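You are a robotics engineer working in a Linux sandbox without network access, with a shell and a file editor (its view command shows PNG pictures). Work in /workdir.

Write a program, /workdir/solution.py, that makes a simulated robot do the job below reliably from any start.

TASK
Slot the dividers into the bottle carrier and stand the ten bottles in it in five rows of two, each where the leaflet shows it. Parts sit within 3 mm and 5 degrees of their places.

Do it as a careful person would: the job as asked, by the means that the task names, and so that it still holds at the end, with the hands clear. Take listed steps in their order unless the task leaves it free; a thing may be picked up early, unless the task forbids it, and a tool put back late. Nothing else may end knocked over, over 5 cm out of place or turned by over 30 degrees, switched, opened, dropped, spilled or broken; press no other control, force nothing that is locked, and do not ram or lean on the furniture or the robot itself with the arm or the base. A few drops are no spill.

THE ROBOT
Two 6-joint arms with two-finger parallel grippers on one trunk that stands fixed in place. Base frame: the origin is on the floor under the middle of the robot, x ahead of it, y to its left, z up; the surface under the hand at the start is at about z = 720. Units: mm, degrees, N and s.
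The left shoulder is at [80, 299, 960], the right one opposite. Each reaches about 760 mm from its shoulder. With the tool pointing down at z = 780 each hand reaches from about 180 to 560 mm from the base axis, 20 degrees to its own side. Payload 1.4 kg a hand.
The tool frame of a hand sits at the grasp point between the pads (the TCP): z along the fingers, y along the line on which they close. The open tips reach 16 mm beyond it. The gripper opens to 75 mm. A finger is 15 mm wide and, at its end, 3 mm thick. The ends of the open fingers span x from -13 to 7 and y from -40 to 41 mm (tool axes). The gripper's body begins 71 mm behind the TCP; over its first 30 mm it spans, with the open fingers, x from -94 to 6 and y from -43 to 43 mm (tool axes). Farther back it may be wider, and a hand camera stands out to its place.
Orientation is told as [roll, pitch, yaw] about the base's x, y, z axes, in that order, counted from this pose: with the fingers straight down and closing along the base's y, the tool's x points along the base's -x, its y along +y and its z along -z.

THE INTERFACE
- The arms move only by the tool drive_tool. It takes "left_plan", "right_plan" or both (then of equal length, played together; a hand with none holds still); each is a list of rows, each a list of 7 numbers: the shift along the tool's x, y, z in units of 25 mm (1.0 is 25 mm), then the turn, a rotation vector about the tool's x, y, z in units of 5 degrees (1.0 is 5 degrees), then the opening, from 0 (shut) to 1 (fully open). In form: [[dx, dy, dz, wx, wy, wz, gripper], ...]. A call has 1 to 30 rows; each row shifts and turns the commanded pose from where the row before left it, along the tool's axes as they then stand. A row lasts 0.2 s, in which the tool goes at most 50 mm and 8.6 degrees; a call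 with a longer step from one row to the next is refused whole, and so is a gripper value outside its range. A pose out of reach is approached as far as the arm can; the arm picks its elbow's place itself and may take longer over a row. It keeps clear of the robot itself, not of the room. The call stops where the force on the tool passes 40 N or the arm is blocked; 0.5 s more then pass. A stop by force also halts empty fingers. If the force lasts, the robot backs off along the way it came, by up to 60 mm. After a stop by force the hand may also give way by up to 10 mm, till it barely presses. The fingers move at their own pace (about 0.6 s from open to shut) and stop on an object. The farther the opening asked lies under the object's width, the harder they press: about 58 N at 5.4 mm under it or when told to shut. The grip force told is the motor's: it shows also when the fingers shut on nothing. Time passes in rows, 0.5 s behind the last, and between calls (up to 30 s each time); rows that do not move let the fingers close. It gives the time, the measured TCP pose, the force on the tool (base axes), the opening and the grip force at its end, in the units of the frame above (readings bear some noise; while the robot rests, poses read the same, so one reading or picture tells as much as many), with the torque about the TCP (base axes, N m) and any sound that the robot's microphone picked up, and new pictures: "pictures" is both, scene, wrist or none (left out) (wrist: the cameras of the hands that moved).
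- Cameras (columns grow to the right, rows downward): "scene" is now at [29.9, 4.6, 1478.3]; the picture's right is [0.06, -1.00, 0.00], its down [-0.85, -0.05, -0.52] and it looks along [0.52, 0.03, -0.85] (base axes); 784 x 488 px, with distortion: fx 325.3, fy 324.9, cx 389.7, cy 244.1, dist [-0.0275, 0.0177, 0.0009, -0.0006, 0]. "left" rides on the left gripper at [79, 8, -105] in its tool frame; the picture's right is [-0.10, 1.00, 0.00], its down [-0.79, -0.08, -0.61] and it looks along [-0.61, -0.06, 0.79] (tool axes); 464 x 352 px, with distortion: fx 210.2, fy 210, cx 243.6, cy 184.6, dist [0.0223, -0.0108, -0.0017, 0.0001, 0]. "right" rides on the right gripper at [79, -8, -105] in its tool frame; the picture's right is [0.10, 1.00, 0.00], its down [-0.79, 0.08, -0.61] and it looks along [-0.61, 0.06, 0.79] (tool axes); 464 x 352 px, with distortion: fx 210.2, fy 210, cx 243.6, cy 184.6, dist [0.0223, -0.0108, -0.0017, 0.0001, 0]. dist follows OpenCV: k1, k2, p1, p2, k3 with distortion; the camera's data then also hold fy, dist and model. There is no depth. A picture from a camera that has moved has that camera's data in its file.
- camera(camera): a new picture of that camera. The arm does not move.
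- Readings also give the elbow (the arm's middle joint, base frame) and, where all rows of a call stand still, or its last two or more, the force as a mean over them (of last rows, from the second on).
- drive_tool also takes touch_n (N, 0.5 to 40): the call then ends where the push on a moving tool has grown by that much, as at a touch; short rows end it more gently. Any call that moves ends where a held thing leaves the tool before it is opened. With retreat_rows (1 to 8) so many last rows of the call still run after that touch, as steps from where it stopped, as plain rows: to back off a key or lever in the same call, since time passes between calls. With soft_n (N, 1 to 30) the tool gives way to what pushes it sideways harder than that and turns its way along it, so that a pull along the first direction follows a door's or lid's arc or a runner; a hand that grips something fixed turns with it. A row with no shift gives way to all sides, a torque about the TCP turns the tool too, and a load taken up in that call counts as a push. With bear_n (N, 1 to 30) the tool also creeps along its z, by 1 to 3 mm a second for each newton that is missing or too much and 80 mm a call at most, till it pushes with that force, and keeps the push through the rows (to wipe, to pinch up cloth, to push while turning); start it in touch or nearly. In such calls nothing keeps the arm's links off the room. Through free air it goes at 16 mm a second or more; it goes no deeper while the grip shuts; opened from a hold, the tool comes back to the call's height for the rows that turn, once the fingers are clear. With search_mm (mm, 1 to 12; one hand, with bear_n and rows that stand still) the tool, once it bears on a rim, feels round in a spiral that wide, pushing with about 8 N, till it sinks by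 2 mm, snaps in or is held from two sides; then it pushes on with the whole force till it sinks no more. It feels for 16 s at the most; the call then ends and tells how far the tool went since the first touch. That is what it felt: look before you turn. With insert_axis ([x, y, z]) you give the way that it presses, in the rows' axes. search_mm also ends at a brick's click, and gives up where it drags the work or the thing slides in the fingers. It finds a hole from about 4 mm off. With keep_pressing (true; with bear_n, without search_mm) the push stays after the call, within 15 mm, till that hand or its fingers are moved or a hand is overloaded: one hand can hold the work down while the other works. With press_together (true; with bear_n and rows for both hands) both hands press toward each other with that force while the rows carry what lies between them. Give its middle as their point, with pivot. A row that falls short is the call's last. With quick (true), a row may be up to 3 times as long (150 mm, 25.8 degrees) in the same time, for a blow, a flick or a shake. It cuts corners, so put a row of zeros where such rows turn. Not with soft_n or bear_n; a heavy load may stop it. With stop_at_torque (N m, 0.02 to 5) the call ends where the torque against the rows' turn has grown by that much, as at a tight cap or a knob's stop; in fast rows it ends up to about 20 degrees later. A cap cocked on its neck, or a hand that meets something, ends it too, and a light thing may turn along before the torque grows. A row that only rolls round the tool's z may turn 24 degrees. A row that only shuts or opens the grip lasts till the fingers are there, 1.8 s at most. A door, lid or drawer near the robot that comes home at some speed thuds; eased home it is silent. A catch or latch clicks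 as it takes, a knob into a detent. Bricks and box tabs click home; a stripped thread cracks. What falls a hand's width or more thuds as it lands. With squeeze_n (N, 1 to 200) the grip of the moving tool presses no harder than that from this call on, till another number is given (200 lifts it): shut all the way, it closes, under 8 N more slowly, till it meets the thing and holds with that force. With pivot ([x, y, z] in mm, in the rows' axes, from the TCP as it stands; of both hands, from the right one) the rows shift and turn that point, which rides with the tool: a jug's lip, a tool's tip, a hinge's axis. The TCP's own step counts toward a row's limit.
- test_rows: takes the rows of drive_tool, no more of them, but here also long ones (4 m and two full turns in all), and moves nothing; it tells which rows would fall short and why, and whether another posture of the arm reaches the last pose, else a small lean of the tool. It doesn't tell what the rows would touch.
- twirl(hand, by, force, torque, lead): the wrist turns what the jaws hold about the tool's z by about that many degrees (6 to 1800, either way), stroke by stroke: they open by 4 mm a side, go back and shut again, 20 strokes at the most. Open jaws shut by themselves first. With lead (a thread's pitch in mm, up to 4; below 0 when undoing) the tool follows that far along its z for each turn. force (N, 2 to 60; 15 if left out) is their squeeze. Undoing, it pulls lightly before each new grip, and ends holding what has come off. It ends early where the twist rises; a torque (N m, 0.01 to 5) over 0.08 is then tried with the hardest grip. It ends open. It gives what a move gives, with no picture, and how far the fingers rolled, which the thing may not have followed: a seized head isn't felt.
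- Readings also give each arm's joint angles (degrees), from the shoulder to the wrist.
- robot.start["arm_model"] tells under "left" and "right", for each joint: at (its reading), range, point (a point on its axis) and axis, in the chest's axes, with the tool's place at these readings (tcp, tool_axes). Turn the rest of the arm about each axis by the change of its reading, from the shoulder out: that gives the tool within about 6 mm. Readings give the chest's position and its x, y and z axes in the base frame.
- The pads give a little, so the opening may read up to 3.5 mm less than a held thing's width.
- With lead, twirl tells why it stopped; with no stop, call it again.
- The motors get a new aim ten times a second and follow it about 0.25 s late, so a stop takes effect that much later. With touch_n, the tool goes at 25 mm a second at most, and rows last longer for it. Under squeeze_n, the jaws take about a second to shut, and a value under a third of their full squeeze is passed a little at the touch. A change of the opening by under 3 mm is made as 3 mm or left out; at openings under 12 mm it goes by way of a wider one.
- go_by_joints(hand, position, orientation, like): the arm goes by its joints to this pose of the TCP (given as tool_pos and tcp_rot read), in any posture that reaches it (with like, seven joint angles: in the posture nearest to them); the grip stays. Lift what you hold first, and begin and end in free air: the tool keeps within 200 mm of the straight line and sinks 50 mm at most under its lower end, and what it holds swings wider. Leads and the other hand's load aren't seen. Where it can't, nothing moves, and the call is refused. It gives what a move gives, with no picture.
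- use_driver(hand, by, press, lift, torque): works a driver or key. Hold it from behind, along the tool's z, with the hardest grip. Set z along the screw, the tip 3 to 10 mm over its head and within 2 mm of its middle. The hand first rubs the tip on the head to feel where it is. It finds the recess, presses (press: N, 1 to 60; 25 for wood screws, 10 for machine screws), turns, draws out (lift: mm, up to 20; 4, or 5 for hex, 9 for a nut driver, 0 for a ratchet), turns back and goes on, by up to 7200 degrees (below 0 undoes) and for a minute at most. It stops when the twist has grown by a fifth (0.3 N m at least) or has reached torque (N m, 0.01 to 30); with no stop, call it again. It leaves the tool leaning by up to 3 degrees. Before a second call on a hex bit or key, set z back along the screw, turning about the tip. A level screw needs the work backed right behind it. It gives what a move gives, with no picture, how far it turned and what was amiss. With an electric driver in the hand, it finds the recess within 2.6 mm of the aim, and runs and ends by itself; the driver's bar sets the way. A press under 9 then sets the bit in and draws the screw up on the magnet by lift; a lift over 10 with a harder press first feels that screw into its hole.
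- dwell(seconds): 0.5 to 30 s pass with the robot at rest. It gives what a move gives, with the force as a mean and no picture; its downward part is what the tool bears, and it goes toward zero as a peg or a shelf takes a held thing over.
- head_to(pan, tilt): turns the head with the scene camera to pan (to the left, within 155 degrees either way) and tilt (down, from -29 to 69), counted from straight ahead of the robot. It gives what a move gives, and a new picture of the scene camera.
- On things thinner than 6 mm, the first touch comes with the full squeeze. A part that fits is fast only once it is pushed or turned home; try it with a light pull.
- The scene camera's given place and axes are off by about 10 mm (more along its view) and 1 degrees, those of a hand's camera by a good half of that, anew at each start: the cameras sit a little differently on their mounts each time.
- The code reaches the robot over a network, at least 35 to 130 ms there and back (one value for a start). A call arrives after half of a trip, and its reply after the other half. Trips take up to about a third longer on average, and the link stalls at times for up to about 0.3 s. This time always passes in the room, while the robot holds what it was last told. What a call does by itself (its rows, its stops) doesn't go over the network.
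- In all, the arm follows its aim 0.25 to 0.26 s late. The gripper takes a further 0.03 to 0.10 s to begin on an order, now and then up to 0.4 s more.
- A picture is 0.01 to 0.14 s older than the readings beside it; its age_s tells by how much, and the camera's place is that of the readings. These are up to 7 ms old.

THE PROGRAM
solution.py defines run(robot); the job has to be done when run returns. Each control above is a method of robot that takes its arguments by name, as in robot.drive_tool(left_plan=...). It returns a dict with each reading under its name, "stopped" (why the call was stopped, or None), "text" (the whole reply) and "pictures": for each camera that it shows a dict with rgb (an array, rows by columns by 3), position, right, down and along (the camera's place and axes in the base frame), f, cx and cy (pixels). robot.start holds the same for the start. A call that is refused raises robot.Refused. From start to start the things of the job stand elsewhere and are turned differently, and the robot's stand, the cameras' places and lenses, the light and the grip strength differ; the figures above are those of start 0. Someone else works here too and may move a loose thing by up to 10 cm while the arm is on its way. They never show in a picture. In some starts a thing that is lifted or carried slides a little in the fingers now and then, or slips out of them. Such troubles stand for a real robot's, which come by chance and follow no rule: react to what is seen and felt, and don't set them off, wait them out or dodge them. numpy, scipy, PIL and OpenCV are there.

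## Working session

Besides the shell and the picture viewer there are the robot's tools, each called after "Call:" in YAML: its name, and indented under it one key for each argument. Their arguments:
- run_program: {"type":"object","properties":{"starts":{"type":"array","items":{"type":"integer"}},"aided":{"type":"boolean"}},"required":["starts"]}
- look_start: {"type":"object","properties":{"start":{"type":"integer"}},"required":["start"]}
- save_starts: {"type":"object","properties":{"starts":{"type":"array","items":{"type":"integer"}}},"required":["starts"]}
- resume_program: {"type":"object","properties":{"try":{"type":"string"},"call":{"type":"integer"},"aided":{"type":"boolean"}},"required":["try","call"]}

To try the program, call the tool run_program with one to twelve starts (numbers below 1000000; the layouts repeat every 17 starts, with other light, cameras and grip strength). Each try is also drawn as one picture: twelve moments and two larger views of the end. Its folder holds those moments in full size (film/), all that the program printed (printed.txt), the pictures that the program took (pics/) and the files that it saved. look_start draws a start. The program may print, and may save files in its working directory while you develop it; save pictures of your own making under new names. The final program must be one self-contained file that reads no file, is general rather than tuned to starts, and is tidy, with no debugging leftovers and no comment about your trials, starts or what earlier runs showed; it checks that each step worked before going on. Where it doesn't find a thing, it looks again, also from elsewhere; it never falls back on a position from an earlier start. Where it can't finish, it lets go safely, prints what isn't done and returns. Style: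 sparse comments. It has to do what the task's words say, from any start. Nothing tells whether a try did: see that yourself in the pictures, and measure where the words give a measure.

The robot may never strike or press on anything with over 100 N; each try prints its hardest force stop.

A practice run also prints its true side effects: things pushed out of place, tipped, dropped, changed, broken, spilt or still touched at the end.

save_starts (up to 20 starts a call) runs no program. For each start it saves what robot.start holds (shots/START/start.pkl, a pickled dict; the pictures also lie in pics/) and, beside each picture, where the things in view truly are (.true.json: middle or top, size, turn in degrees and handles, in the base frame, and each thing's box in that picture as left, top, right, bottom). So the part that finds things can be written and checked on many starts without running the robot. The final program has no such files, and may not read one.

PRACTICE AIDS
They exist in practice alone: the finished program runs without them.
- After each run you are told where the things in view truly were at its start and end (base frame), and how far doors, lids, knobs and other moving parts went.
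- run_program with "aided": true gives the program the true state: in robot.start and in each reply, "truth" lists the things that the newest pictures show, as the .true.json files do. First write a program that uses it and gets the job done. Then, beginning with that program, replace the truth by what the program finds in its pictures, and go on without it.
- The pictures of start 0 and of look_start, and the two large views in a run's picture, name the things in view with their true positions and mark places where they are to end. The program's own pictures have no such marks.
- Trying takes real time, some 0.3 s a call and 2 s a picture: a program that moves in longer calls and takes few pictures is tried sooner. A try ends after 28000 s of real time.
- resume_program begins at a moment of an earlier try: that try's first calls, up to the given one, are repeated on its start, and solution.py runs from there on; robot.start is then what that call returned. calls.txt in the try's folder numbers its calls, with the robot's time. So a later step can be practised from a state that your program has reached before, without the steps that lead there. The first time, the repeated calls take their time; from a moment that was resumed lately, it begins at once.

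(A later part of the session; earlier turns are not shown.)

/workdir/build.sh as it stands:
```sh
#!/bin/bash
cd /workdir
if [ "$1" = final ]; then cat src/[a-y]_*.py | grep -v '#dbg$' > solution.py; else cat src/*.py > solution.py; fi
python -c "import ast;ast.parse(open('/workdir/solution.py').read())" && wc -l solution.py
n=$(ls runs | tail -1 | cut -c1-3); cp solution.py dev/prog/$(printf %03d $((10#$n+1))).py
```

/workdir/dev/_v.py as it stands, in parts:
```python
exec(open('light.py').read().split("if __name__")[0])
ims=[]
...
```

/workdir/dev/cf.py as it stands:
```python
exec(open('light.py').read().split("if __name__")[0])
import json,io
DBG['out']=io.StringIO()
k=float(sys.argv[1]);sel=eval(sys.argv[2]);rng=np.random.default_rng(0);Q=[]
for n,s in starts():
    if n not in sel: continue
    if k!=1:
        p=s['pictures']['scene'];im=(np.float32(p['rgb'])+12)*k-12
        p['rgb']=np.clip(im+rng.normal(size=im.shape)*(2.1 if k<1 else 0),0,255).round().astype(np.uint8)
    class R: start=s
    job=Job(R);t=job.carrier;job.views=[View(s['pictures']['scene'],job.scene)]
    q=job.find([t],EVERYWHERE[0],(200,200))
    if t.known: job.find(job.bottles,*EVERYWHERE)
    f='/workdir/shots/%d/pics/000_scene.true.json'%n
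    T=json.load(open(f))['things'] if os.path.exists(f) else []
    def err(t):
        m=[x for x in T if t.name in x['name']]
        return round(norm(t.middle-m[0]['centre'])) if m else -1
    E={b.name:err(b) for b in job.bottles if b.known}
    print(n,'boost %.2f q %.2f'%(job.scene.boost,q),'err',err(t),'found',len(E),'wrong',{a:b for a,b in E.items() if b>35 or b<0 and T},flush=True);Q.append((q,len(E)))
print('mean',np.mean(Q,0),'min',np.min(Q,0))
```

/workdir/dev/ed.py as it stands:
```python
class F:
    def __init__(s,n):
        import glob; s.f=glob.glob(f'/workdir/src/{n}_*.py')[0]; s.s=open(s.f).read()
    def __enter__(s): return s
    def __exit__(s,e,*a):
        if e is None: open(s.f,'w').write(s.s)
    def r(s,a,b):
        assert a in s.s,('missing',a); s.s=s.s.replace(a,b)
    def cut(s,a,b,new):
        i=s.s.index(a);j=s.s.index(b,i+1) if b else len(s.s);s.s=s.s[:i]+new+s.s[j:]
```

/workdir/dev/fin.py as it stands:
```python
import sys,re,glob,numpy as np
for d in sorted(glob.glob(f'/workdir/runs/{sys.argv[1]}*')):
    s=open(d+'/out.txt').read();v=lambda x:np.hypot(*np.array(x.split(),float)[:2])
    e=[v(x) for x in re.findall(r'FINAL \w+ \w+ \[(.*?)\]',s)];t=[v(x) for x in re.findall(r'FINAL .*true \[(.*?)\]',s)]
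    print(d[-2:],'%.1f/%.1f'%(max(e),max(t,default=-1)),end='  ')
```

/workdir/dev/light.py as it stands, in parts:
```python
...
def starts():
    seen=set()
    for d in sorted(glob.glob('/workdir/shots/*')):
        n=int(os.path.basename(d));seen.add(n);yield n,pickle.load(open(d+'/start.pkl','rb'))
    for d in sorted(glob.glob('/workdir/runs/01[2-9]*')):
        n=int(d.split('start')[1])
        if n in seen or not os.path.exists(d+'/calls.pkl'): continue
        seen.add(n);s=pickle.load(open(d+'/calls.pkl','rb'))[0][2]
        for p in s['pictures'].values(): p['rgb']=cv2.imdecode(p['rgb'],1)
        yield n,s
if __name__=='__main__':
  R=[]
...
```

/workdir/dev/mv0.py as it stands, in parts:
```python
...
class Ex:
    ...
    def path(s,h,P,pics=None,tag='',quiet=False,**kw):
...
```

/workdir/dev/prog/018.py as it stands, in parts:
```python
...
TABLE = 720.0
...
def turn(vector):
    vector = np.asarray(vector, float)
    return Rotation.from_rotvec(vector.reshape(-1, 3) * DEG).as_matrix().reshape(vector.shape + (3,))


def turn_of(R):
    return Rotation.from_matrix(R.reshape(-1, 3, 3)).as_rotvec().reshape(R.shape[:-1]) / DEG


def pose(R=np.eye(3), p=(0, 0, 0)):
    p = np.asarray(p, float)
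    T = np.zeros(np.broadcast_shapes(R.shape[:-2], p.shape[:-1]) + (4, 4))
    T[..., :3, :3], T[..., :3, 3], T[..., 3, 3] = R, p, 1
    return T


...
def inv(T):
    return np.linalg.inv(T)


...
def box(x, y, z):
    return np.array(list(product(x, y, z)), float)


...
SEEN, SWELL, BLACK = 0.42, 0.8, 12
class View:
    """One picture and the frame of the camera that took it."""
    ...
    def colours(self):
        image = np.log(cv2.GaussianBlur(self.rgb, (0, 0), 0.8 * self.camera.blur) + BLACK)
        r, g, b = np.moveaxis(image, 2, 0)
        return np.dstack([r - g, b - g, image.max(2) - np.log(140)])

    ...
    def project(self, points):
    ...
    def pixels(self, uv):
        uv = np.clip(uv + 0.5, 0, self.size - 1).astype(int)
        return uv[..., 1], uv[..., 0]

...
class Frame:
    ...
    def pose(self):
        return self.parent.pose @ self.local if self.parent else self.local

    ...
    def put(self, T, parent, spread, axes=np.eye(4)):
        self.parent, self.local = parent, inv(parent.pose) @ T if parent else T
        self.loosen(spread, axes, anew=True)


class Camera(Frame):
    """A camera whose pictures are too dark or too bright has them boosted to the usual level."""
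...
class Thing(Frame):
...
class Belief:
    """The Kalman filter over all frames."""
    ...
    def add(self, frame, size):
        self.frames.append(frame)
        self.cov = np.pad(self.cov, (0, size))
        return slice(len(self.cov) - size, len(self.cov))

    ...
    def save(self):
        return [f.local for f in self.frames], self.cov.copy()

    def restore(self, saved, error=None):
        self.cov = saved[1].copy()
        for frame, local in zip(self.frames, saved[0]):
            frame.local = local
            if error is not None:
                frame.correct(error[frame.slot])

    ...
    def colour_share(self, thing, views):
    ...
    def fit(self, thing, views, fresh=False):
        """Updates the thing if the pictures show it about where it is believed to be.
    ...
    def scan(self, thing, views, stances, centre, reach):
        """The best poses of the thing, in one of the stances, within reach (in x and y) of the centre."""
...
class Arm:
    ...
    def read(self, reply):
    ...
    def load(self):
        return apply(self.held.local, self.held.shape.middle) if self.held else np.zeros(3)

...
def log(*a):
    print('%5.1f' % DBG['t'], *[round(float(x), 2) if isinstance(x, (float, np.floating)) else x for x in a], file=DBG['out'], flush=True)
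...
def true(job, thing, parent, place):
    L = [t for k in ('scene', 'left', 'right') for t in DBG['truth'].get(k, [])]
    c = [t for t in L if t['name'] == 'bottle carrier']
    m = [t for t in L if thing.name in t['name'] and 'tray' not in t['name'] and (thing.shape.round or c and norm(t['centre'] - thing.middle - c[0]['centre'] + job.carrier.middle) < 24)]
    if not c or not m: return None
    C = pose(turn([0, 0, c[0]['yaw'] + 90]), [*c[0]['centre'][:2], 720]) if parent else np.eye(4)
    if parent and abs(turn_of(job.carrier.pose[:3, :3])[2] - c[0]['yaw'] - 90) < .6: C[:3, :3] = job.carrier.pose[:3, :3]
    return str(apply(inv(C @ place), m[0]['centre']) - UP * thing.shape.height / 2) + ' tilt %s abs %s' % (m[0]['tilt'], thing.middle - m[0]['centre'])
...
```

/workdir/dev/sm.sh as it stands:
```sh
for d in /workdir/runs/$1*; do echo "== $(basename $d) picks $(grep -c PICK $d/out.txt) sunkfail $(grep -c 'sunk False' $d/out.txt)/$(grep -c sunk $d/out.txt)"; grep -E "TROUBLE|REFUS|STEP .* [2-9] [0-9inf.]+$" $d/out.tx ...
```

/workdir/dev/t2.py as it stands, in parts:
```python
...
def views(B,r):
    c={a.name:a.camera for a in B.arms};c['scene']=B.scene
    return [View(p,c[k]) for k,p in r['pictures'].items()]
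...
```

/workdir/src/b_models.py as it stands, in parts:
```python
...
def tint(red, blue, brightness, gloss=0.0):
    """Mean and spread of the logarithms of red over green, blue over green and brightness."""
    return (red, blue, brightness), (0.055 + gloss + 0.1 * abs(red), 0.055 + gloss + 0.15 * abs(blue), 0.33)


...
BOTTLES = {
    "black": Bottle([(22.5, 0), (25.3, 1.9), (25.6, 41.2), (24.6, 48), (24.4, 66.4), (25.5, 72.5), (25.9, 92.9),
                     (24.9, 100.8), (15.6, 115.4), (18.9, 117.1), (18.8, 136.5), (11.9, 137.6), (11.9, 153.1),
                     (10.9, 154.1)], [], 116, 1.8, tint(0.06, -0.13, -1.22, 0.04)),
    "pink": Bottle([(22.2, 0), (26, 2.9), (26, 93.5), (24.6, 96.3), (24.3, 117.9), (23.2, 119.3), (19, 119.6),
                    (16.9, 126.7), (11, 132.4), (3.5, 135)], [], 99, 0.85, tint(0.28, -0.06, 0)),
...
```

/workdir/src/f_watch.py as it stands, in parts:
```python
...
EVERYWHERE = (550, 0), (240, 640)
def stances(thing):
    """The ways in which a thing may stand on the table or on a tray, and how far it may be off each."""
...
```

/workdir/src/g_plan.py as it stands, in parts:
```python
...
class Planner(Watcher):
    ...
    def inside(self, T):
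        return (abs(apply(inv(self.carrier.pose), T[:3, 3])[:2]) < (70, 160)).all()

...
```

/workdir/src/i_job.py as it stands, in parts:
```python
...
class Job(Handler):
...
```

View /workdir/v/m.png

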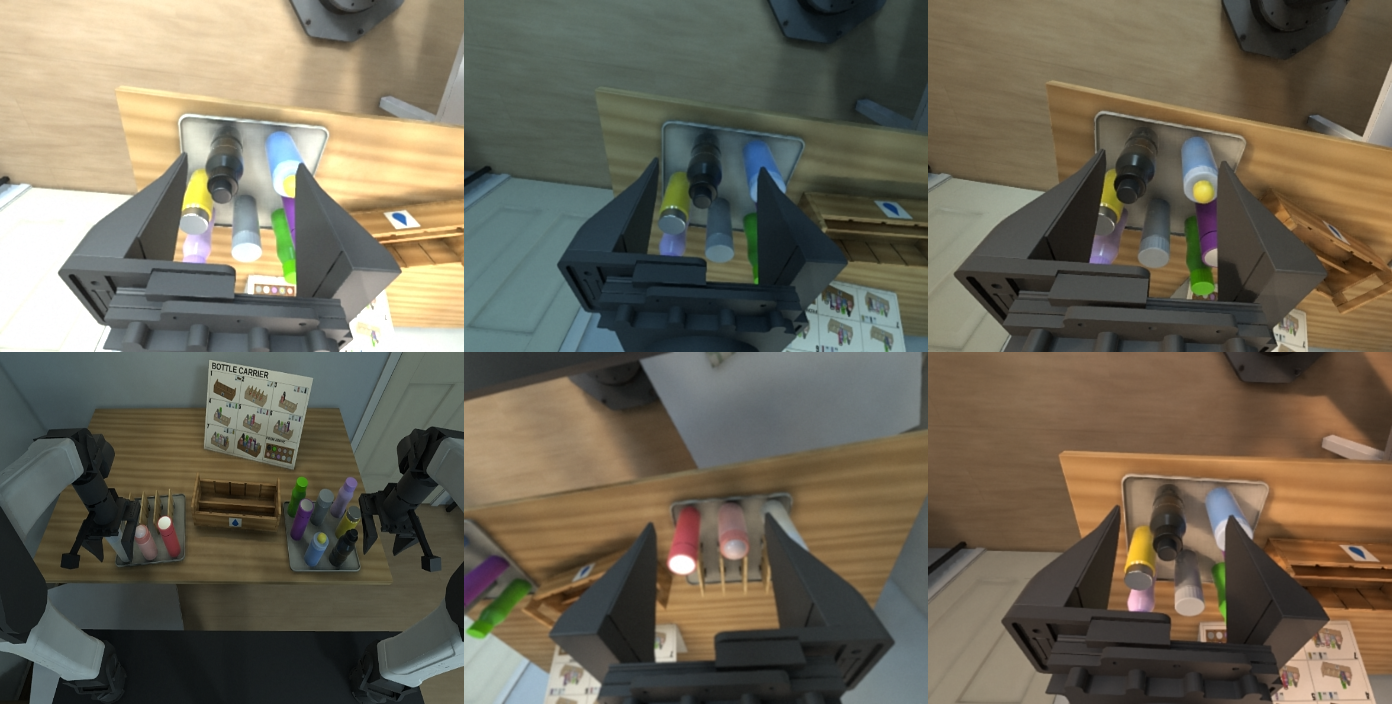

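```bash
cd /workdir/dev; cat > wb.py <<'E'
exec(open('light.py').read().split("if __name__")[0])
import json
W=[];D=[]
for n,s in starts():
    for i,k in enumerate(('scene','left','right')):
        f='/workdir/shots/%d/pics/000_%s.true.json'%(n,k)
        if not os.path.exists(f): continue
        cam=Camera(Belief(),s['pictures'][k]);cam.boost=cam.blur=1;v=View(s['pictures'][k],cam)
        uv=v.project(box(range(400,900,8),range(-450,600,8),(720,)));px=v.pixels(uv[v.inside(uv)])
        c=v.colours[px];wood=(abs(c[:,:2]-(0.24,-0.36))<0.22).all(1)
        un=wood&(v.rgb[px].max(1)<250)
        w=np.r_[np.median(c[un,:2],0),np.median(c[wood,2]-c[wood,0])];W.append([n,i,*w,wood.sum(),un.sum()])
        for t in json.load(open(f))['things']:
            b=[b for b in BOTTLES if b in t['name']]
            if b and 'box' in t:
                l,u,r,d=t['box'];c=v.colours[max(u,0):d,max(l,0):r].reshape(-1,3);m,sg=map(np.array,BOTTLES[b[0]].colour)
                if len(c)<300: continue
                x=m+w-(0.24,-0.36,-0.3)
                for _ in range(5):
                    k_=np.exp(-.5*(((c-x)/sg/1.5)**2).sum(1));x=k_@c/k_.sum()
                D.append([list(BOTTLES).index(b[0]),i,*(x-m),*w])
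W=np.array(W);D=np.array(D)
for i in range(3): print(i,np.percentile(W[W[:,1]==i,2:],[0,5,50,95,100],axis=0).T.round(2).tolist())
for b in range(10):
    d=D[D[:,0]==b];print(list(BOTTLES)[b],len(d),'mean',d[:,2:5].mean(0),'sd',(100*d[:,2:5].std(0)),'after',(100*(d[:,2:5]-d[:,5:]).std(0)),'slope',np.array([np.polyfit(d[:,5+j],d[:,2+j],1)[0] for j in range(3)]))
print(W[np.isin(W[:,0],(2040,2032,54))])
E
python wb.py
```

```text
0 [[0.14, 0.19, 0.24, 0.29, 0.32], [-0.43, -0.41, -0.37, -0.33, -0.3], [-1.24, -0.48, -0.34, -0.16, -0.06], [4789.0, 5137.2, 5876.0, 6493.2, 6851.0], [4789.0, 5137.2, 5876.0, 6480.4, 6847.0]]
1 [[0.17, 0.19, 0.24, 0.28, 0.33], [-0.42, -0.4, -0.37, -0.33, -0.31], [-0.7, -0.43, -0.26, -0.07, 0.09], [2177.0, 2434.2, 3812.0, 4668.8, 5026.0], [2177.0, 2434.2, 3812.0, 4668.8, 5026.0]]
2 [[0.05, 0.18, 0.24, 0.28, 0.33], [-0.44, -0.41, -0.37, -0.32, -0.3], [-0.74, -0.52, -0.34, -0.12, 0.43], [1070.0, 1799.6, 2316.0, 2665.0, 3031.0], [1070.0, 1793.2, 2309.0, 2664.8, 3031.0]]
black 434 mean [-0.07  0.08  0.31] sd [ 3.57  3.21 12.2 ] after [1.9  1.92 6.99] slope [0.96 1.1  0.83]
pink 419 mean [-0.07  0.01 -0.07] sd [ 3.78  2.97 15.52] after [ 3.06  1.93 11.99] slope [0.79 1.01 0.83]
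green 553 mean [-0.01 -0.01  0.05] sd [ 7.76 11.06 15.56] after [ 7.01 10.52  9.75] slope [1.09 1.59 0.97]
blue 446 mean [ 0.03 -0.03  0.12] sd [ 4.69  4.7  18.16] after [ 3.93  3.87 14.5 ] slope [0.84 1.14 0.89]
coral 431 mean [-0.04  0.04  0.02] sd [ 4.32  3.4  13.57] after [ 3.92  2.51 11.57] slope [0.7  1.02 0.67]
lilac 436 mean [-0.02  0.01  0.13] sd [ 4.47  5.   19.66] after [ 3.37  4.2  17.02] slope [0.93 1.16 0.82]
purple 432 mean [-0.02  0.01  0.05] sd [ 7.74  8.99 18.39] after [ 7.42  8.58 15.75] slope [0.78 1.16 0.81]
white 416 mean [-0.    0.01 -0.3 ] sd [ 3.46  3.45 30.63] after [ 2.77  2.53 28.87] slope [0.76 1.04 0.85]
yellow 434 mean [-0.02  0.18 -0.02] sd [ 3.89 17.43 23.49] after [ 2.83 17.08 22.02] slope [0.86 1.61 0.72]
grey 495 mean [ 0.05 -0.04  0.15] sd [ 5.23  5.4  13.38] after [4.25 4.81 8.14] slope [0.98 1.04 0.86]
[[2032.      0.      0.16   -0.35   -0.31 5696.   5696.  ]
 [2032.      1.      0.2    -0.37   -0.27 4294.   4294.  ]
 [2032.      2.      0.05   -0.32   -0.6  1070.   1070.  ]
 [2040.      0.      0.16   -0.35   -0.28 5887.   5887.  ]
 [2040.      1.      0.2    -0.34   -0.16 3330.   3330.  ]
 [2040.      2.      0.21   -0.39    0.43 2085.   1120.  ]
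 [  54.      0.      0.25   -0.38   -1.24 6010.   6010.  ]
 [  54.      1.      0.24   -0.37   -0.28 3615.   3615.  ]
 [  54.      2.      0.18   -0.32   -0.22 2344.   2344.  ]]
```

```bash
cd /workdir/dev; cat > _e.py <<'E'
from ed import F
with F('c') as f:
    f.cut('class Camera(Frame):','class Thing(Frame):','''class Camera(Frame):
    """A camera's pictures are boosted, colour by colour, so that the table's wood has about its usual tint."""

    def __init__(self, belief, picture, mount=np.eye(4), parent=None):
        R = turn(turn_of(np.array([picture[k] for k in ("right", "down", "along")]).T))
        super().__init__(belief, inv(mount) @ pose(R, picture["position"]), parent)
        self.boost = self.blur = 1
        view = View(picture, self)
        uv = view.project(box(range(400, 900, 8), range(-450, 600, 8), (TABLE,)))
        pixels = view.pixels(uv[view.inside(uv)])
        casts = view.colours[pixels] - WOOD
        casts = casts[(abs(casts[:, :2]) < (0.3, 0.2)).all(1) & (view.rgb[pixels].max(1) < 250)]
        if len(casts) > 100:
            cast, allowed = np.median(casts, axis=0), np.array([0.015, 0.015, 0.12])
            red, blue, bright = cast - np.clip(cast, -allowed, allowed)
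            self.boost = np.float32(np.exp(np.array([0, red, red - blue]) - bright))
            self.blur = max(float(self.boost.mean()), 1) ** 0.4


''')
with F('b') as f:
    f.r('ANY = (0, 0, 0)\n','ANY = (0, 0, 0)\nWOOD = (0.24, -0.365, -0.06)\n')
E
python _e.py; ../build.sh; export OMP_NUM_THREADS=1 OPENBLAS_NUM_THREADS=1
sed -i 's/%(job.scene.boost,q)/%(np.mean(job.scene.boost),q)/; s/^k=float(sys.argv\[1\])/k=np.array(eval(sys.argv[1]))/; s/if k!=1:/if (k!=1).any():/; s/if k<1 else/if k.mean()<.7 else/' cf.py
(python cf.py 1 "[54,2062,1070,2068]+list(range(1005,1022))" > /tmp/a.txt; python cf.py 2.1 "range(1005,1022)" > /tmp/c.txt) & (python cf.py 0.33 "range(1005,1022)" > /tmp/b.txt;python cf.py "(0.8,1,1.15)" "range(1005,1022)" > /tmp/d.txt); wait; for f in a b c d; do grep -v "wrong {}" /tmp/$f.txt; done; head -21 /tmp/a.txt | tail -5
```

```text
2022 solution.py
mean [0.73 8.62] min [0.68 7.  ]
1020 boost 2.64 q 0.75 err 20 found 8 wrong {'black': 791}
mean [0.68 8.24] min [0.62 6.  ]
mean [0.61 7.76] min [0. 0.]
mean [0.73 8.65] min [0.68 7.  ]
1021 boost 1.00 q 0.78 err 20 found 9 wrong {}
1070 boost 1.05 q 0.68 err 9 found 9 wrong {}
2062 boost 1.03 q 0.79 err 15 found 9 wrong {}
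2068 boost 1.01 q 0.70 err 8 found 9 wrong {}
54 boost 2.26 q 0.74 err 7 found 8 wrong {}
```

```bash
cat /tmp/c.txt
```

```text
1005 boost 0.63 q 0.69 err 3 found 9 wrong {}
1006 boost 0.72 q 0.58 err 11 found 8 wrong {}
1007 boost 0.74 q 0.69 err 10 found 8 wrong {}
1008 boost 0.69 q 0.72 err 6 found 9 wrong {}
1009 boost 0.71 q 0.71 err 6 found 7 wrong {}
1010 boost 0.66 q 0.79 err 15 found 10 wrong {}
1011 boost 0.66 q 0.75 err 2 found 8 wrong {}
1012 boost 0.73 q 0.00 err 897 found 0 wrong {}
1013 boost 0.66 q 0.69 err 14 found 8 wrong {}
1014 boost 0.67 q 0.70 err 11 found 9 wrong {}
1015 boost 0.74 q 0.00 err 910 found 0 wrong {}
1016 boost 0.64 q 0.75 err 9 found 10 wrong {}
1017 boost 0.67 q 0.69 err 9 found 8 wrong {}
1018 boost 0.73 q 0.74 err 8 found 10 wrong {}
1019 boost 0.68 q 0.57 err 7 found 10 wrong {}
1020 boost 0.70 q 0.69 err 19 found 9 wrong {}
1021 boost 0.73 q 0.61 err 19 found 9 wrong {}
mean [0.61 7.76] min [0. 0.]
```

```bash
cd /workdir/dev; cat > _e.py <<'E'
from ed import F
with F('c') as f:
    f.cut('        pixels = view.pixels(uv[view.inside(uv)])','class Thing(Frame):','''        rgb = view.rgb[view.pixels(uv[view.inside(uv)])]
        shades = np.log((rgb + BLACK) / np.add(WOOD, BLACK))
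        casts = shades - shades[:, 1:2]
        wood, clipped = (abs(casts) < (0.3, 1, 0.2)).all(1), rgb.max(1) > 250
        if np.count_nonzero(wood & ~clipped) > 30:
            level, cast = np.median(shades[wood, 1]), np.median(casts[wood & ~clipped], axis=0)
            self.boost = np.float32(np.exp(np.clip(level, -0.12, 0.12) - level + np.clip(cast, -0.015, 0.015) - cast))
            self.blur = max(float(self.boost.mean()), 1) ** 0.4


''')
with F('b') as f:
    f.r('WOOD = (0.24, -0.365, -0.06)\n','')
with F('c') as f:
    f.r('SEEN, SWELL, BLACK = 0.42, 0.8, 12','SEEN, SWELL = 0.42, 0.8\nBLACK, WOOD = 12, (120, 92, 60)')
E
python _e.py; ../build.sh; export OMP_NUM_THREADS=1 OPENBLAS_NUM_THREADS=1
(python cf.py 1 "[54,2062,1070,2068]+list(range(1005,1022))" > /tmp/a.txt) & python cf.py 2.1 "range(1005,1022)" > /tmp/c.txt; wait; for f in a c; do grep -v "wrong {}" /tmp/$f.txt; done
```

```text
2022 solution.py
mean [0.73 8.67] min [0.68 7.  ]
mean [0.62 7.76] min [0. 0.]
```

```bash
cat /tmp/c.txt | awk '$5<0.65'; cd /workdir/dev; cat > _v.py <<'E'
exec(open('light.py').read().split("if __name__")[0])
for n in(1012,1015):
    s=pickle.load(open('/workdir/shots/%d/start.pkl'%n,'rb'));p=s['pictures']['scene']
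    p['rgb']=np.clip((np.float32(p['rgb'])+12)*2.1-12,0,255).astype(np.uint8)
    class R: start=s
    job=Job(R);B=job.belief;t=job.carrier;job.views=[View(p,job.scene)];v=job.views[0]
    L=B.scan(t,job.views,stances(t)[0],EVERYWHERE[0],(200,200));print(len(L),job.scene.boost)
    for T in L[:3]:
        sv=B.save(); t.put(T,None,stances(t)[1]); q=B.fit(t,job.views,True); print(T[:2,3],q,t.at,B.colour_share(t,job.views)); B.restore(sv)
E
python _v.py
```

```text
1006 boost 0.50 q 0.62 err 11 found 8 wrong {}
1012 boost 0.49 q 0.00 err 897 found 0 wrong {}
1015 boost 0.48 q 0.00 err 910 found 0 wrong {}
1019 boost 0.51 q 0.61 err 6 found 10 wrong {}
23 [0.48 0.48 0.5 ]
[516.  -2.] 0.5208732858230385 [535.47   4.58 720.  ] 0.3938669189805707
[476.   6.] 0.5285273173651233 [534.12   4.84 720.  ] 0.40775832989174265
[516.  26.] 0.5211552568650392 [535.79   5.5  720.  ] 0.3939971687750448
36 [0.46 0.48 0.49]
[560. -18.] 0.45371259879790565 [563.23 -18.15 720.  ] 0.331721810162873
[524. -10.] 0.4173904593653644 [524. -10. 720.] 0.9027431443433083
[564.  14.] 0.45926022784969545 [563.67 -15.91 720.  ] 0.3321832519967762
```

Call:
run_program:
  starts: [54,1048,1047,2040,2032,2062,2023,1015,1044,53]
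  aided: true

```text
start 54: the program ran to its end; ended at 940 s after 842 calls; force stops 0; side effects: none; picture: runs/028_start54/film.png
truly, at the start (base frame, mm): bottle carrier middle [573.0, -6.0, 771.0], turned -94.0 degrees; divider middle [518.0, 395.0, 760.0], turned -91.0 degrees; divider middle [517.0, 345.0, 760.0], turned -91.0 degrees; divider middle [515.0, 295.0, 760.0], turned -91.0 degrees; divider middle [514.0, 245.0, 760.0], turned -91.0 degrees; small black sports bottle middle [399.0, -399.0, 801.0], turned 0.0 degrees; small pink bottle middle [393.0, 323.0, 792.0], turned 36.0 degrees; small green bottle middle [571.0, -268.0, 798.0], turned 74.0 degrees; small blue bottle middle [399.0, -309.0, 793.0], turned 111.0 degrees; coral pocket flask middle [391.0, 237.0, 800.0], turned 147.0 degrees; small lilac bottle middle [571.0, -440.0, 798.0], turned -175.0 degrees; purple pocket flask middle [485.0, -268.0, 800.0], turned -138.0 degrees; small white bottle middle [395.0, 409.0, 799.0], turned -102.0 degrees; small yellow bottle middle [485.0, -440.0, 785.0], turned -64.0 degrees; small grey bottle middle [540.0, -354.0, 787.0], turned -27.0 degrees; small bottle tray middle [485.0, -354.0, 726.0], turned -90.0 degrees
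truly, at the end (base frame, mm): bottle carrier middle [573.0, -6.0, 771.0], turned -94.0 degrees; divider middle [567.0, -97.0, 766.0], turned -94.0 degrees; divider middle [571.0, -37.0, 766.0], turned -94.0 degrees; divider middle [575.0, 24.0, 766.0], turned -94.0 degrees; divider middle [579.0, 85.0, 766.0], turned -94.0 degrees; small black sports bottle middle [614.0, 115.0, 808.0], turned -24.0 degrees; small pink bottle middle [548.0, 117.0, 798.0], turned -37.0 degrees; small green bottle middle [608.0, 54.0, 804.0], turned 130.0 degrees; small blue bottle middle [544.0, 56.0, 799.0], turned 145.0 degrees; coral pocket flask middle [605.0, -7.0, 806.0], turned 134.0 degrees; small lilac bottle middle [541.0, -4.0, 804.0], turned -118.0 degrees; purple pocket flask middle [601.0, -70.0, 806.0], turned -71.0 degrees; small white bottle middle [537.0, -64.0, 805.0], turned -75.0 degrees; small yellow bottle middle [597.0, -130.0, 791.0], turned 33.0 degrees; small grey bottle middle [532.0, -126.0, 793.0], turned 29.0 degrees; small bottle tray middle [485.0, -354.0, 726.0], turned -90.0 degrees

start 1048: the program ran to its end; ended at 970 s after 897 calls; force stops 0; side effects: none; picture: runs/028_start1048/film.png
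truly, at the start (base frame, mm): bottle carrier middle [562.0, -18.0, 771.0], turned -111.0 degrees; divider middle [521.0, 438.0, 760.0], turned -80.0 degrees; divider middle [530.0, 388.0, 760.0], turned -80.0 degrees; divider middle [539.0, 339.0, 760.0], turned -80.0 degrees; divider middle [547.0, 290.0, 760.0], turned -80.0 degrees; small black sports bottle middle [392.0, -395.0, 801.0], turned 1.0 degrees; small pink bottle middle [413.0, 342.0, 792.0], turned 47.0 degrees; small green bottle middle [562.0, -262.0, 798.0], turned 75.0 degrees; small blue bottle middle [390.0, -305.0, 793.0], turned 112.0 degrees; coral pocket flask middle [428.0, 258.0, 800.0], turned 158.0 degrees; small lilac bottle middle [564.0, -434.0, 798.0], turned -174.0 degrees; purple pocket flask middle [476.0, -263.0, 800.0], turned -137.0 degrees; small white bottle middle [398.0, 427.0, 799.0], turned -91.0 degrees; small yellow bottle middle [478.0, -435.0, 785.0], turned -63.0 degrees; small grey bottle middle [532.0, -348.0, 787.0], turned -26.0 degrees; small bottle tray middle [477.0, -349.0, 726.0], turned -89.0 degrees
truly, at the end (base frame, mm): bottle carrier middle [562.0, -18.0, 771.0], turned -111.0 degrees; divider middle [530.0, -104.0, 766.0], turned -111.0 degrees; divider middle [551.0, -46.0, 766.0], turned -111.0 degrees; divider middle [573.0, 10.0, 766.0], turned -111.0 degrees; divider middle [594.0, 68.0, 766.0], turned -111.0 degrees; small black sports bottle middle [636.0, 85.0, 808.0], turned -33.0 degrees; small pink bottle middle [574.0, 107.0, 798.0], turned 77.0 degrees; small green bottle middle [613.0, 28.0, 804.0], turned 123.0 degrees; small blue bottle middle [554.0, 50.0, 799.0], turned 142.0 degrees; coral pocket flask middle [592.0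, -28.0, 806.0], turned 123.0 degrees; small lilac bottle middle [532.0, -7.0, 804.0], turned -135.0 degrees; purple pocket flask middle [571.0, -86.0, 806.0], turned -86.0 degrees; small white bottle middle [510.0, -64.0, 805.0], turned -123.0 degrees; small yellow bottle middle [549.0, -143.0, 791.0], turned 27.0 degrees; small grey bottle middle [488.0, -121.0, 793.0], turned 23.0 degrees; small bottle tray middle [477.0, -349.0, 726.0], turned -89.0 degrees

start 1047: the program ran to its end; ended at 967 s after 886 calls; force stops 0; side effects: none; picture: runs/028_start1047/film.png
truly, at the start (base frame, mm): bottle carrier middle [575.0, 13.0, 771.0], turned -94.0 degrees; divider middle [540.0, 421.0, 760.0], turned -85.0 degrees; divider middle [545.0, 371.0, 760.0], turned -85.0 degrees; divider middle [550.0, 322.0, 760.0], turned -85.0 degrees; divider middle [554.0, 272.0, 760.0], turned -85.0 degrees; small black sports bottle middle [391.0, -349.0, 801.0], turned -4.0 degrees; small pink bottle middle [425.0, 335.0, 792.0], turned 42.0 degrees; small green bottle middle [572.0, -231.0, 798.0], turned 70.0 degrees; small blue bottle middle [397.0, -259.0, 793.0], turned 107.0 degrees; coral pocket flask middle [433.0, 249.0, 800.0], turned 153.0 degrees; small lilac bottle middle [559.0, -402.0, 798.0], turned -179.0 degrees; purple pocket flask middle [486.0, -225.0, 800.0], turned -142.0 degrees; small white bottle middle [417.0, 421.0, 799.0], turned -96.0 degrees; small yellow bottle middle [474.0, -396.0, 785.0], turned -68.0 degrees; small grey bottle middle [535.0, -314.0, 787.0], turned -31.0 degrees; small bottle tray middle [480.0, -310.0, 726.0], turned -94.0 degrees
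truly, at the end (base frame, mm): bottle carrier middle [575.0, 13.0, 771.0], turned -94.0 degrees; divider middle [568.0, -78.0, 766.0], turned -94.0 degrees; divider middle [573.0, -17.0, 766.0], turned -94.0 degrees; divider middle [577.0, 44.0, 766.0], turned -94.0 degrees; divider middle [581.0, 104.0, 766.0], turned -94.0 degrees; small black sports bottle middle [615.0, 133.0, 808.0], turned -22.0 degrees; small pink bottle middle [551.0, 137.0, 798.0], turned -46.0 degrees; small green bottle middle [611.0, 71.0, 804.0], turned 136.0 degrees; small blue bottle middle [549.0, 77.0, 799.0], turned 173.0 degrees; coral pocket flask middle [608.0, 11.0, 806.0], turned 180.0 degrees; small lilac bottle middle [544.0, 16.0, 804.0], turned -133.0 degrees; purple pocket flask middle [602.0, -49.0, 806.0], turned -85.0 degrees; small white bottle middle [539.0, -45.0, 805.0], turned -109.0 degrees; small yellow bottle middle [598.0, -110.0, 791.0], turned 1.0 degrees; small grey bottle middle [534.0, -108.0, 793.0], turned 15.0 degrees; small bottle tray middle [480.0, -310.0, 726.0], turned -94.0 degrees

start 2040: the program ran to its end; ended at 868 s after 828 calls; force stops 0; side effects: none; picture: runs/028_start2040/film.png
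truly, at the start (base frame, mm): bottle carrier middle [580.0, 10.0, 771.0], turned -75.0 degrees; divider middle [554.0, 425.0, 760.0], turned -94.0 degrees; divider middle [550.0, 375.0, 760.0], turned -94.0 degrees; divider middle [547.0, 325.0, 760.0], turned -94.0 degrees; divider middle [543.0, 275.0, 760.0], turned -94.0 degrees; small black sports bottle middle [391.0, -375.0, 801.0], turned 1.0 degrees; small pink bottle middle [426.0, 359.0, 792.0], turned 33.0 degrees; small green bottle middle [561.0, -241.0, 798.0], turned 75.0 degrees; small blue bottle middle [390.0, -285.0, 793.0], turned 112.0 degrees; coral pocket flask middle [419.0, 273.0, 800.0], turned 144.0 degrees; small lilac bottle middle [564.0, -413.0, 798.0], turned -174.0 degrees; purple pocket flask middle [475.0, -242.0, 800.0], turned -137.0 degrees; small white bottle middle [432.0, 445.0, 799.0], turned -105.0 degrees; small yellow bottle middle [478.0, -414.0, 785.0], turned -63.0 degrees; small grey bottle middle [532.0, -328.0, 787.0], turned -26.0 degrees; small bottle tray middle [477.0, -328.0, 726.0], turned -89.0 degrees
truly, at the end (base frame, mm): bottle carrier middle [580.0, 10.0, 771.0], turned -75.0 degrees; divider middle [588.0, -19.0, 766.0], turned -75.0 degrees; divider middle [604.0, -77.0, 766.0], turned -75.0 degrees; divider middle [573.0, 39.0, 766.0], turned -75.0 degrees; divider middle [557.0, 98.0, 766.0], turned -75.0 degrees; small black sports bottle middle [579.0, 137.0, 808.0], turned 7.0 degrees; small pink bottle middle [518.0, 120.0, 798.0], turned -31.0 degrees; small green bottle middle [595.0, 77.0, 804.0], turned 140.0 degrees; small blue bottle middle [533.0, 61.0, 799.0], turned 179.0 degrees; coral pocket flask middle [612.0, 19.0,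 806.0], turned 89.0 degrees; small lilac bottle middle [549.0, 1.0, 804.0], turned -98.0 degrees; purple pocket flask middle [626.0, -40.0, 806.0], turned -130.0 degrees; small white bottle middle [564.0, -56.0, 805.0], turned -180.0 degrees; small yellow bottle middle [642.0, -99.0, 791.0], turned 42.0 degrees; small grey bottle middle [581.0, -117.0, 793.0], turned 41.0 degrees; small bottle tray middle [477.0, -328.0, 726.0], turned -89.0 degrees

start 2032: the program ran to its end; ended at 906 s after 896 calls; force stops 0; side effects: none; picture: runs/028_start2032/film.png
truly, at the start (base frame, mm): bottle carrier middle [534.0, 15.0, 771.0], turned -87.0 degrees; divider middle [544.0, 408.0, 760.0], turned -96.0 degrees; divider middle [539.0, 359.0, 760.0], turned -96.0 degrees; divider middle [534.0, 309.0, 760.0], turned -96.0 degrees; divider middle [529.0, 259.0, 760.0], turned -96.0 degrees; small black sports bottle middle [399.0, -360.0, 801.0], turned 0.0 degrees; small pink bottle middle [414.0, 347.0, 792.0], turned 31.0 degrees; small green bottle middle [571.0, -229.0, 798.0], turned 74.0 degrees; small blue bottle middle [399.0, -270.0, 793.0], turned 111.0 degrees; coral pocket flask middle [405.0, 261.0, 800.0], turned 142.0 degrees; small lilac bottle middle [571.0, -401.0, 798.0], turned -175.0 degrees; purple pocket flask middle [485.0, -229.0, 800.0], turned -138.0 degrees; small white bottle middle [423.0, 432.0, 799.0], turned -107.0 degrees; small yellow bottle middle [485.0, -401.0, 785.0], turned -64.0 degrees; small grey bottle middle [540.0, -315.0, 787.0], turned -27.0 degrees; divider tray middle [502.0, 338.0, 732.0], turned -96.0 degrees
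truly, at the end (base frame, mm): bottle carrier middle [534.0, 15.0, 771.0], turned -87.0 degrees; divider middle [540.0, -77.0, 766.0], turned -87.0 degrees; divider middle [537.0, -15.0, 766.0], turned -87.0 degrees; divider middle [533.0, 45.0, 766.0], turned -87.0 degrees; divider middle [530.0, 107.0, 766.0], turned -87.0 degrees; small black sports bottle middle [561.0, 139.0, 808.0], turned -7.0 degrees; small pink bottle middle [496.0, 134.0, 798.0], turned 26.0 degrees; small green bottle middle [563.0, 78.0, 804.0], turned 154.0 degrees; small blue bottle middle [499.0, 76.0, 799.0], turned 151.0 degrees; coral pocket flask middle [565.0, 17.0, 806.0], turned -175.0 degrees; small lilac bottle middle [503.0, 13.0, 804.0], turned -121.0 degrees; purple pocket flask middle [570.0, -44.0, 806.0], turned -72.0 degrees; small white bottle middle [506.0, -47.0, 805.0], turned -153.0 degrees; small yellow bottle middle [572.0, -104.0, 791.0], turned 11.0 degrees; small grey bottle middle [510.0, -109.0, 793.0], turned 28.0 degrees; divider tray middle [502.0, 338.0, 732.0], turned -96.0 degrees

start 2062: the program ran to its end; ended at 907 s after 841 calls; force stops 0; side effects: none; picture: runs/028_start2062/film.png
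truly, at the start (base frame, mm): bottle carrier middle [575.0, -2.0, 771.0], turned -94.0 degrees; divider middle [533.0, 400.0, 760.0], turned -84.0 degrees; divider middle [538.0, 350.0, 760.0], turned -84.0 degrees; divider middle [543.0, 300.0, 760.0], turned -84.0 degrees; divider middle [548.0, 250.0, 760.0], turned -84.0 degrees; small black sports bottle middle [399.0, -360.0, 801.0], turned 0.0 degrees; small pink bottle middle [418.0, 313.0, 792.0], turned 43.0 degrees; small green bottle middle [571.0, -229.0, 798.0], turned 74.0 degrees; small blue bottle middle [399.0, -270.0, 793.0], turned 111.0 degrees; coral pocket flask middle [427.0, 227.0, 800.0], turned 154.0 degrees; small lilac bottle middle [571.0, -401.0, 798.0], turned -175.0 degrees; purple pocket flask middle [485.0, -229.0, 800.0], turned -138.0 degrees; small white bottle middle [410.0, 398.0, 799.0], turned -95.0 degrees; small yellow bottle middle [485.0, -401.0, 785.0], turned -64.0 degrees; small grey bottle middle [540.0, -315.0, 787.0], turned -27.0 degrees; small bottle tray middle [485.0, -315.0, 726.0], turned -90.0 degrees
truly, at the end (base frame, mm): bottle carrier middle [575.0, -2.0, 771.0], turned -94.0 degrees; divider middle [569.0, -93.0, 766.0], turned -94.0 degrees; divider middle [574.0, -32.0, 766.0], turned -94.0 degrees; divider middle [578.0, 28.0, 766.0], turned -94.0 degrees; divider middle [582.0, 89.0, 766.0], turned -94.0 degrees; small black sports bottle middle [614.0, 118.0, 808.0], turned -13.0 degrees; small pink bottle middle [551.0, 122.0, 798.0], turned 33.0 degrees; small green bottle middle [611.0, 57.0, 804.0], turned 132.0 degrees; small blue bottle middle [549.0, 61.0, 799.0], turned 170.0 degrees; coral pocket flask middle [606.0, -4.0,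 806.0], turned 133.0 degrees; small lilac bottle middle [544.0, 0.0, 804.0], turned -125.0 degrees; purple pocket flask middle [603.0, -64.0, 806.0], turned -79.0 degrees; small white bottle middle [537.0, -60.0, 805.0], turned -137.0 degrees; small yellow bottle middle [598.0, -126.0, 791.0], turned -1.0 degrees; small grey bottle middle [534.0, -122.0, 793.0], turned 21.0 degrees; divider tray middle [506.0, 322.0, 732.0], turned -84.0 degrees

start 2023: the program ran to its end; ended at 903 s after 855 calls; force stops 0; side effects: none; picture: runs/028_start2023/film.png
truly, at the start (base frame, mm): bottle carrier middle [580.0, 10.0, 771.0], turned -75.0 degrees; divider middle [554.0, 425.0, 760.0], turned -94.0 degrees; divider middle [550.0, 375.0, 760.0], turned -94.0 degrees; divider middle [547.0, 325.0, 760.0], turned -94.0 degrees; divider middle [543.0, 275.0, 760.0], turned -94.0 degrees; small black sports bottle middle [391.0, -375.0, 801.0], turned 1.0 degrees; small pink bottle middle [426.0, 359.0, 792.0], turned 33.0 degrees; small green bottle middle [561.0, -241.0, 798.0], turned 75.0 degrees; small blue bottle middle [390.0, -285.0, 793.0], turned 112.0 degrees; coral pocket flask middle [419.0, 273.0, 800.0], turned 144.0 degrees; small lilac bottle middle [564.0, -413.0, 798.0], turned -174.0 degrees; purple pocket flask middle [475.0, -242.0, 800.0], turned -137.0 degrees; small white bottle middle [432.0, 445.0, 799.0], turned -105.0 degrees; small yellow bottle middle [478.0, -414.0, 785.0], turned -63.0 degrees; small grey bottle middle [532.0, -328.0, 787.0], turned -26.0 degrees; small bottle tray middle [477.0, -328.0, 726.0], turned -89.0 degrees
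truly, at the end (base frame, mm): bottle carrier middle [527.0, 10.0, 771.0], turned -75.0 degrees; divider middle [551.0, -79.0, 766.0], turned -75.0 degrees; divider middle [535.0, -20.0, 766.0], turned -75.0 degrees; divider middle [519.0, 39.0, 766.0], turned -75.0 degrees; divider middle [503.0, 98.0, 766.0], turned -75.0 degrees; small black sports bottle middle [526.0, 136.0, 808.0], turned 32.0 degrees; small pink bottle middle [464.0, 120.0, 798.0], turned -51.0 degrees; small green bottle middle [542.0, 76.0, 804.0], turned 152.0 degrees; small blue bottle middle [480.0, 60.0, 799.0], turned -177.0 degrees; coral pocket flask middle [558.0, 18.0, 806.0], turned 161.0 degrees; small lilac bottle middle [495.0, 1.0, 804.0], turned -109.0 degrees; purple pocket flask middle [574.0, -40.0, 806.0], turned -60.0 degrees; small white bottle middle [511.0, -57.0, 805.0], turned -170.0 degrees; small yellow bottle middle [589.0, -99.0, 791.0], turned 43.0 degrees; small grey bottle middle [528.0, -116.0, 793.0], turned 52.0 degrees; small bottle tray middle [477.0, -328.0, 726.0], turned -89.0 degrees

start 1015: the program ran to its end; ended at 863 s after 795 calls; force stops 0; side effects: none; picture: runs/028_start1015/film.png
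truly, at the start (base frame, mm): bottle carrier middle [555.0, -12.0, 771.0], turned -92.0 degrees; divider middle [510.0, 379.0, 760.0], turned -89.0 degrees; divider middle [511.0, 329.0, 760.0], turned -89.0 degrees; divider middle [512.0, 279.0, 760.0], turned -89.0 degrees; divider middle [513.0, 229.0, 760.0], turned -89.0 degrees; small black sports bottle middle [396.0, -374.0, 801.0], turned -2.0 degrees; small pink bottle middle [388.0, 302.0, 792.0], turned 38.0 degrees; small green bottle middle [572.0, -248.0, 798.0], turned 72.0 degrees; small blue bottle middle [399.0, -284.0, 793.0], turned 109.0 degrees; coral pocket flask middle [390.0, 216.0, 800.0], turned 149.0 degrees; small lilac bottle middle [567.0, -420.0, 798.0], turned -177.0 degrees; purple pocket flask middle [486.0, -245.0, 800.0], turned -140.0 degrees; small white bottle middle [387.0, 388.0, 799.0], turned -100.0 degrees; small yellow bottle middle [481.0, -417.0, 785.0], turned -66.0 degrees; small grey bottle middle [539.0, -333.0, 787.0], turned -29.0 degrees; small bottle tray middle [484.0, -331.0, 726.0], turned -92.0 degrees
truly, at the end (base frame, mm): bottle carrier middle [555.0, -12.0, 771.0], turned -92.0 degrees; divider middle [552.0, -104.0, 766.0], turned -92.0 degrees; divider middle [554.0, -43.0, 766.0], turned -92.0 degrees; divider middle [555.0, 18.0, 766.0], turned -92.0 degrees; divider middle [557.0, 79.0, 766.0], turned -92.0 degrees; small black sports bottle middle [590.0, 109.0, 808.0], turned -15.0 degrees; small pink bottle middle [526.0, 111.0, 798.0], turned -32.0 degrees; small green bottle middle [588.0, 48.0, 804.0], turned 131.0 degrees; small blue bottle middle [524.0, 49.0, 799.0], turned 159.0 degrees; coral pocket flask middle [585.0,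 -13.0, 806.0], turned 153.0 degrees; small lilac bottle middle [523.0, -12.0, 804.0], turned -128.0 degrees; purple pocket flask middle [585.0, -74.0, 806.0], turned -79.0 degrees; small white bottle middle [522.0, -73.0, 805.0], turned -130.0 degrees; small yellow bottle middle [583.0, -134.0, 791.0], turned 6.0 degrees; small grey bottle middle [519.0, -133.0, 793.0], turned 31.0 degrees; divider tray middle [476.0, 304.0, 732.0], turned -89.0 degrees

start 1044: the program ran to its end; ended at 946 s after 970 calls; force stops 0; side effects: none; picture: runs/028_start1044/film.png
truly, at the start (base frame, mm): bottle carrier middle [562.0, 6.0, 771.0], turned -90.0 degrees; divider middle [552.0, 391.0, 760.0], turned -87.0 degrees; divider middle [554.0, 341.0, 760.0], turned -87.0 degrees; divider middle [557.0, 291.0, 760.0], turned -87.0 degrees; divider middle [559.0, 241.0, 760.0], turned -87.0 degrees; small black sports bottle middle [398.0, -346.0, 801.0], turned -1.0 degrees; small pink bottle middle [433.0, 310.0, 792.0], turned 40.0 degrees; small green bottle middle [572.0, -217.0, 798.0], turned 73.0 degrees; small blue bottle middle [399.0, -256.0, 793.0], turned 110.0 degrees; coral pocket flask middle [437.0, 224.0, 800.0], turned 151.0 degrees; small lilac bottle middle [569.0, -389.0, 798.0], turned -176.0 degrees; purple pocket flask middle [486.0, -216.0, 800.0], turned -139.0 degrees; small white bottle middle [429.0, 396.0, 799.0], turned -98.0 degrees; small yellow bottle middle [483.0, -388.0, 785.0], turned -65.0 degrees; small grey bottle middle [540.0, -303.0, 787.0], turned -28.0 degrees; small bottle tray middle [485.0, -302.0, 726.0], turned -91.0 degrees
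truly, at the end (base frame, mm): bottle carrier middle [562.0, 6.0, 771.0], turned -90.0 degrees; divider middle [563.0, -86.0, 766.0], turned -90.0 degrees; divider middle [563.0, -25.0, 766.0], turned -90.0 degrees; divider middle [562.0, 36.0, 766.0], turned -90.0 degrees; divider middle [561.0, 96.0, 766.0], turned -90.0 degrees; small black sports bottle middle [595.0, 128.0, 808.0], turned -32.0 degrees; small pink bottle middle [530.0, 126.0, 798.0], turned -22.0 degrees; small green bottle middle [593.0, 67.0, 804.0], turned 129.0 degrees; small blue bottle middle [530.0, 65.0, 799.0], turned 153.0 degrees; coral pocket flask middle [595.0, 5.0, 806.0], turned 157.0 degrees; small lilac bottle middle [530.0, 5.0, 804.0], turned -116.0 degrees; purple pocket flask middle [595.0, -56.0, 806.0], turned -67.0 degrees; small white bottle middle [531.0, -55.0, 805.0], turned -68.0 degrees; small yellow bottle middle [594.0, -117.0, 791.0], turned -5.0 degrees; small grey bottle middle [530.0, -118.0, 793.0], turned 22.0 degrees; small bottle tray middle [485.0, -302.0, 726.0], turned -91.0 degrees

start 53: the program ran to its end; ended at 835 s after 747 calls; force stops 0; side effects: none; picture: runs/028_start53/film.png
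truly, at the start (base frame, mm): bottle carrier middle [549.0, -10.0, 771.0], turned -99.0 degrees; divider middle [547.0, 412.0, 760.0], turned -86.0 degrees; divider middle [551.0, 362.0, 760.0], turned -86.0 degrees; divider middle [555.0, 312.0, 760.0], turned -86.0 degrees; divider middle [559.0, 262.0, 760.0], turned -86.0 degrees; small black sports bottle middle [398.0, -381.0, 801.0], turned 0.0 degrees; small pink bottle middle [430.0, 328.0, 792.0], turned 41.0 degrees; small green bottle middle [571.0, -251.0, 798.0], turned 74.0 degrees; small blue bottle middle [399.0, -291.0, 793.0], turned 111.0 degrees; coral pocket flask middle [437.0, 242.0, 800.0], turned 152.0 degrees; small lilac bottle middle [570.0, -423.0, 798.0], turned -175.0 degrees; purple pocket flask middle [485.0, -251.0, 800.0], turned -138.0 degrees; small white bottle middle [424.0, 414.0, 799.0], turned -97.0 degrees; small yellow bottle middle [484.0, -423.0, 785.0], turned -64.0 degrees; small grey bottle middle [540.0, -337.0, 787.0], turned -27.0 degrees; small bottle tray middle [485.0, -337.0, 726.0], turned -90.0 degrees
truly, at the end (base frame, mm): bottle carrier middle [549.0, -9.0, 771.0], turned -99.0 degrees; divider middle [535.0, -100.0, 766.0], turned -99.0 degrees; divider middle [545.0, -39.0, 766.0], turned -99.0 degrees; divider middle [554.0, 21.0, 766.0], turned -99.0 degrees; divider middle [563.0, 80.0, 766.0], turned -99.0 degrees; small black sports bottle middle [597.0, 107.0, 808.0], turned -31.0 degrees; small pink bottle middle [536.0, 116.0, 798.0], turned -48.0 degrees; small green bottle middle [590.0, 46.0, 804.0], turned 144.0 degrees; small blue bottle middle [526.0, 54.0, 799.0], turned 151.0 degrees; coral pocket flask middle [580.0, -14.0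, 806.0], turned 133.0 degrees; small lilac bottle middle [516.0, -5.0, 804.0], turned -136.0 degrees; purple pocket flask middle [572.0, -75.0, 806.0], turned -88.0 degrees; small white bottle middle [510.0, -64.0, 805.0], turned -107.0 degrees; small yellow bottle middle [563.0, -135.0, 791.0], turned 17.0 degrees; small grey bottle middle [500.0, -125.0, 793.0], turned 23.0 degrees; small bottle tray middle [485.0, -337.0, 726.0], turned -90.0 degrees
```

```bash
cd /workdir/dev; ls ../runs | cut -c1-3 | uniq -c | tail -5; cp ../solution.py prog/028.py; python fin.py 028; ./sm.sh 028 | cut -c1-200; grep -n "find carrier" ../runs/028_start2023/out.txt
```

```text
      6 014
     12 015
     12 016
      4 017
     10 028
15 1.6/2.1  44 1.8/3.0  47 2.1/2.5  48 1.3/2.9  23 1.7/1.9  32 1.2/1.6  40 1.5/2.1  62 2.2/2.4  53 1.9/2.8  54 1.9/1.9  5:  6.3   find carrier 0.7 [579.97   3.26 720.  ] [-0.    0.   14.31]
76: 64.1   find carrier 0.71 [523.51  14.46 719.99] [-0.    0.   15.68]bash: ./sm.sh: Permission denied
```

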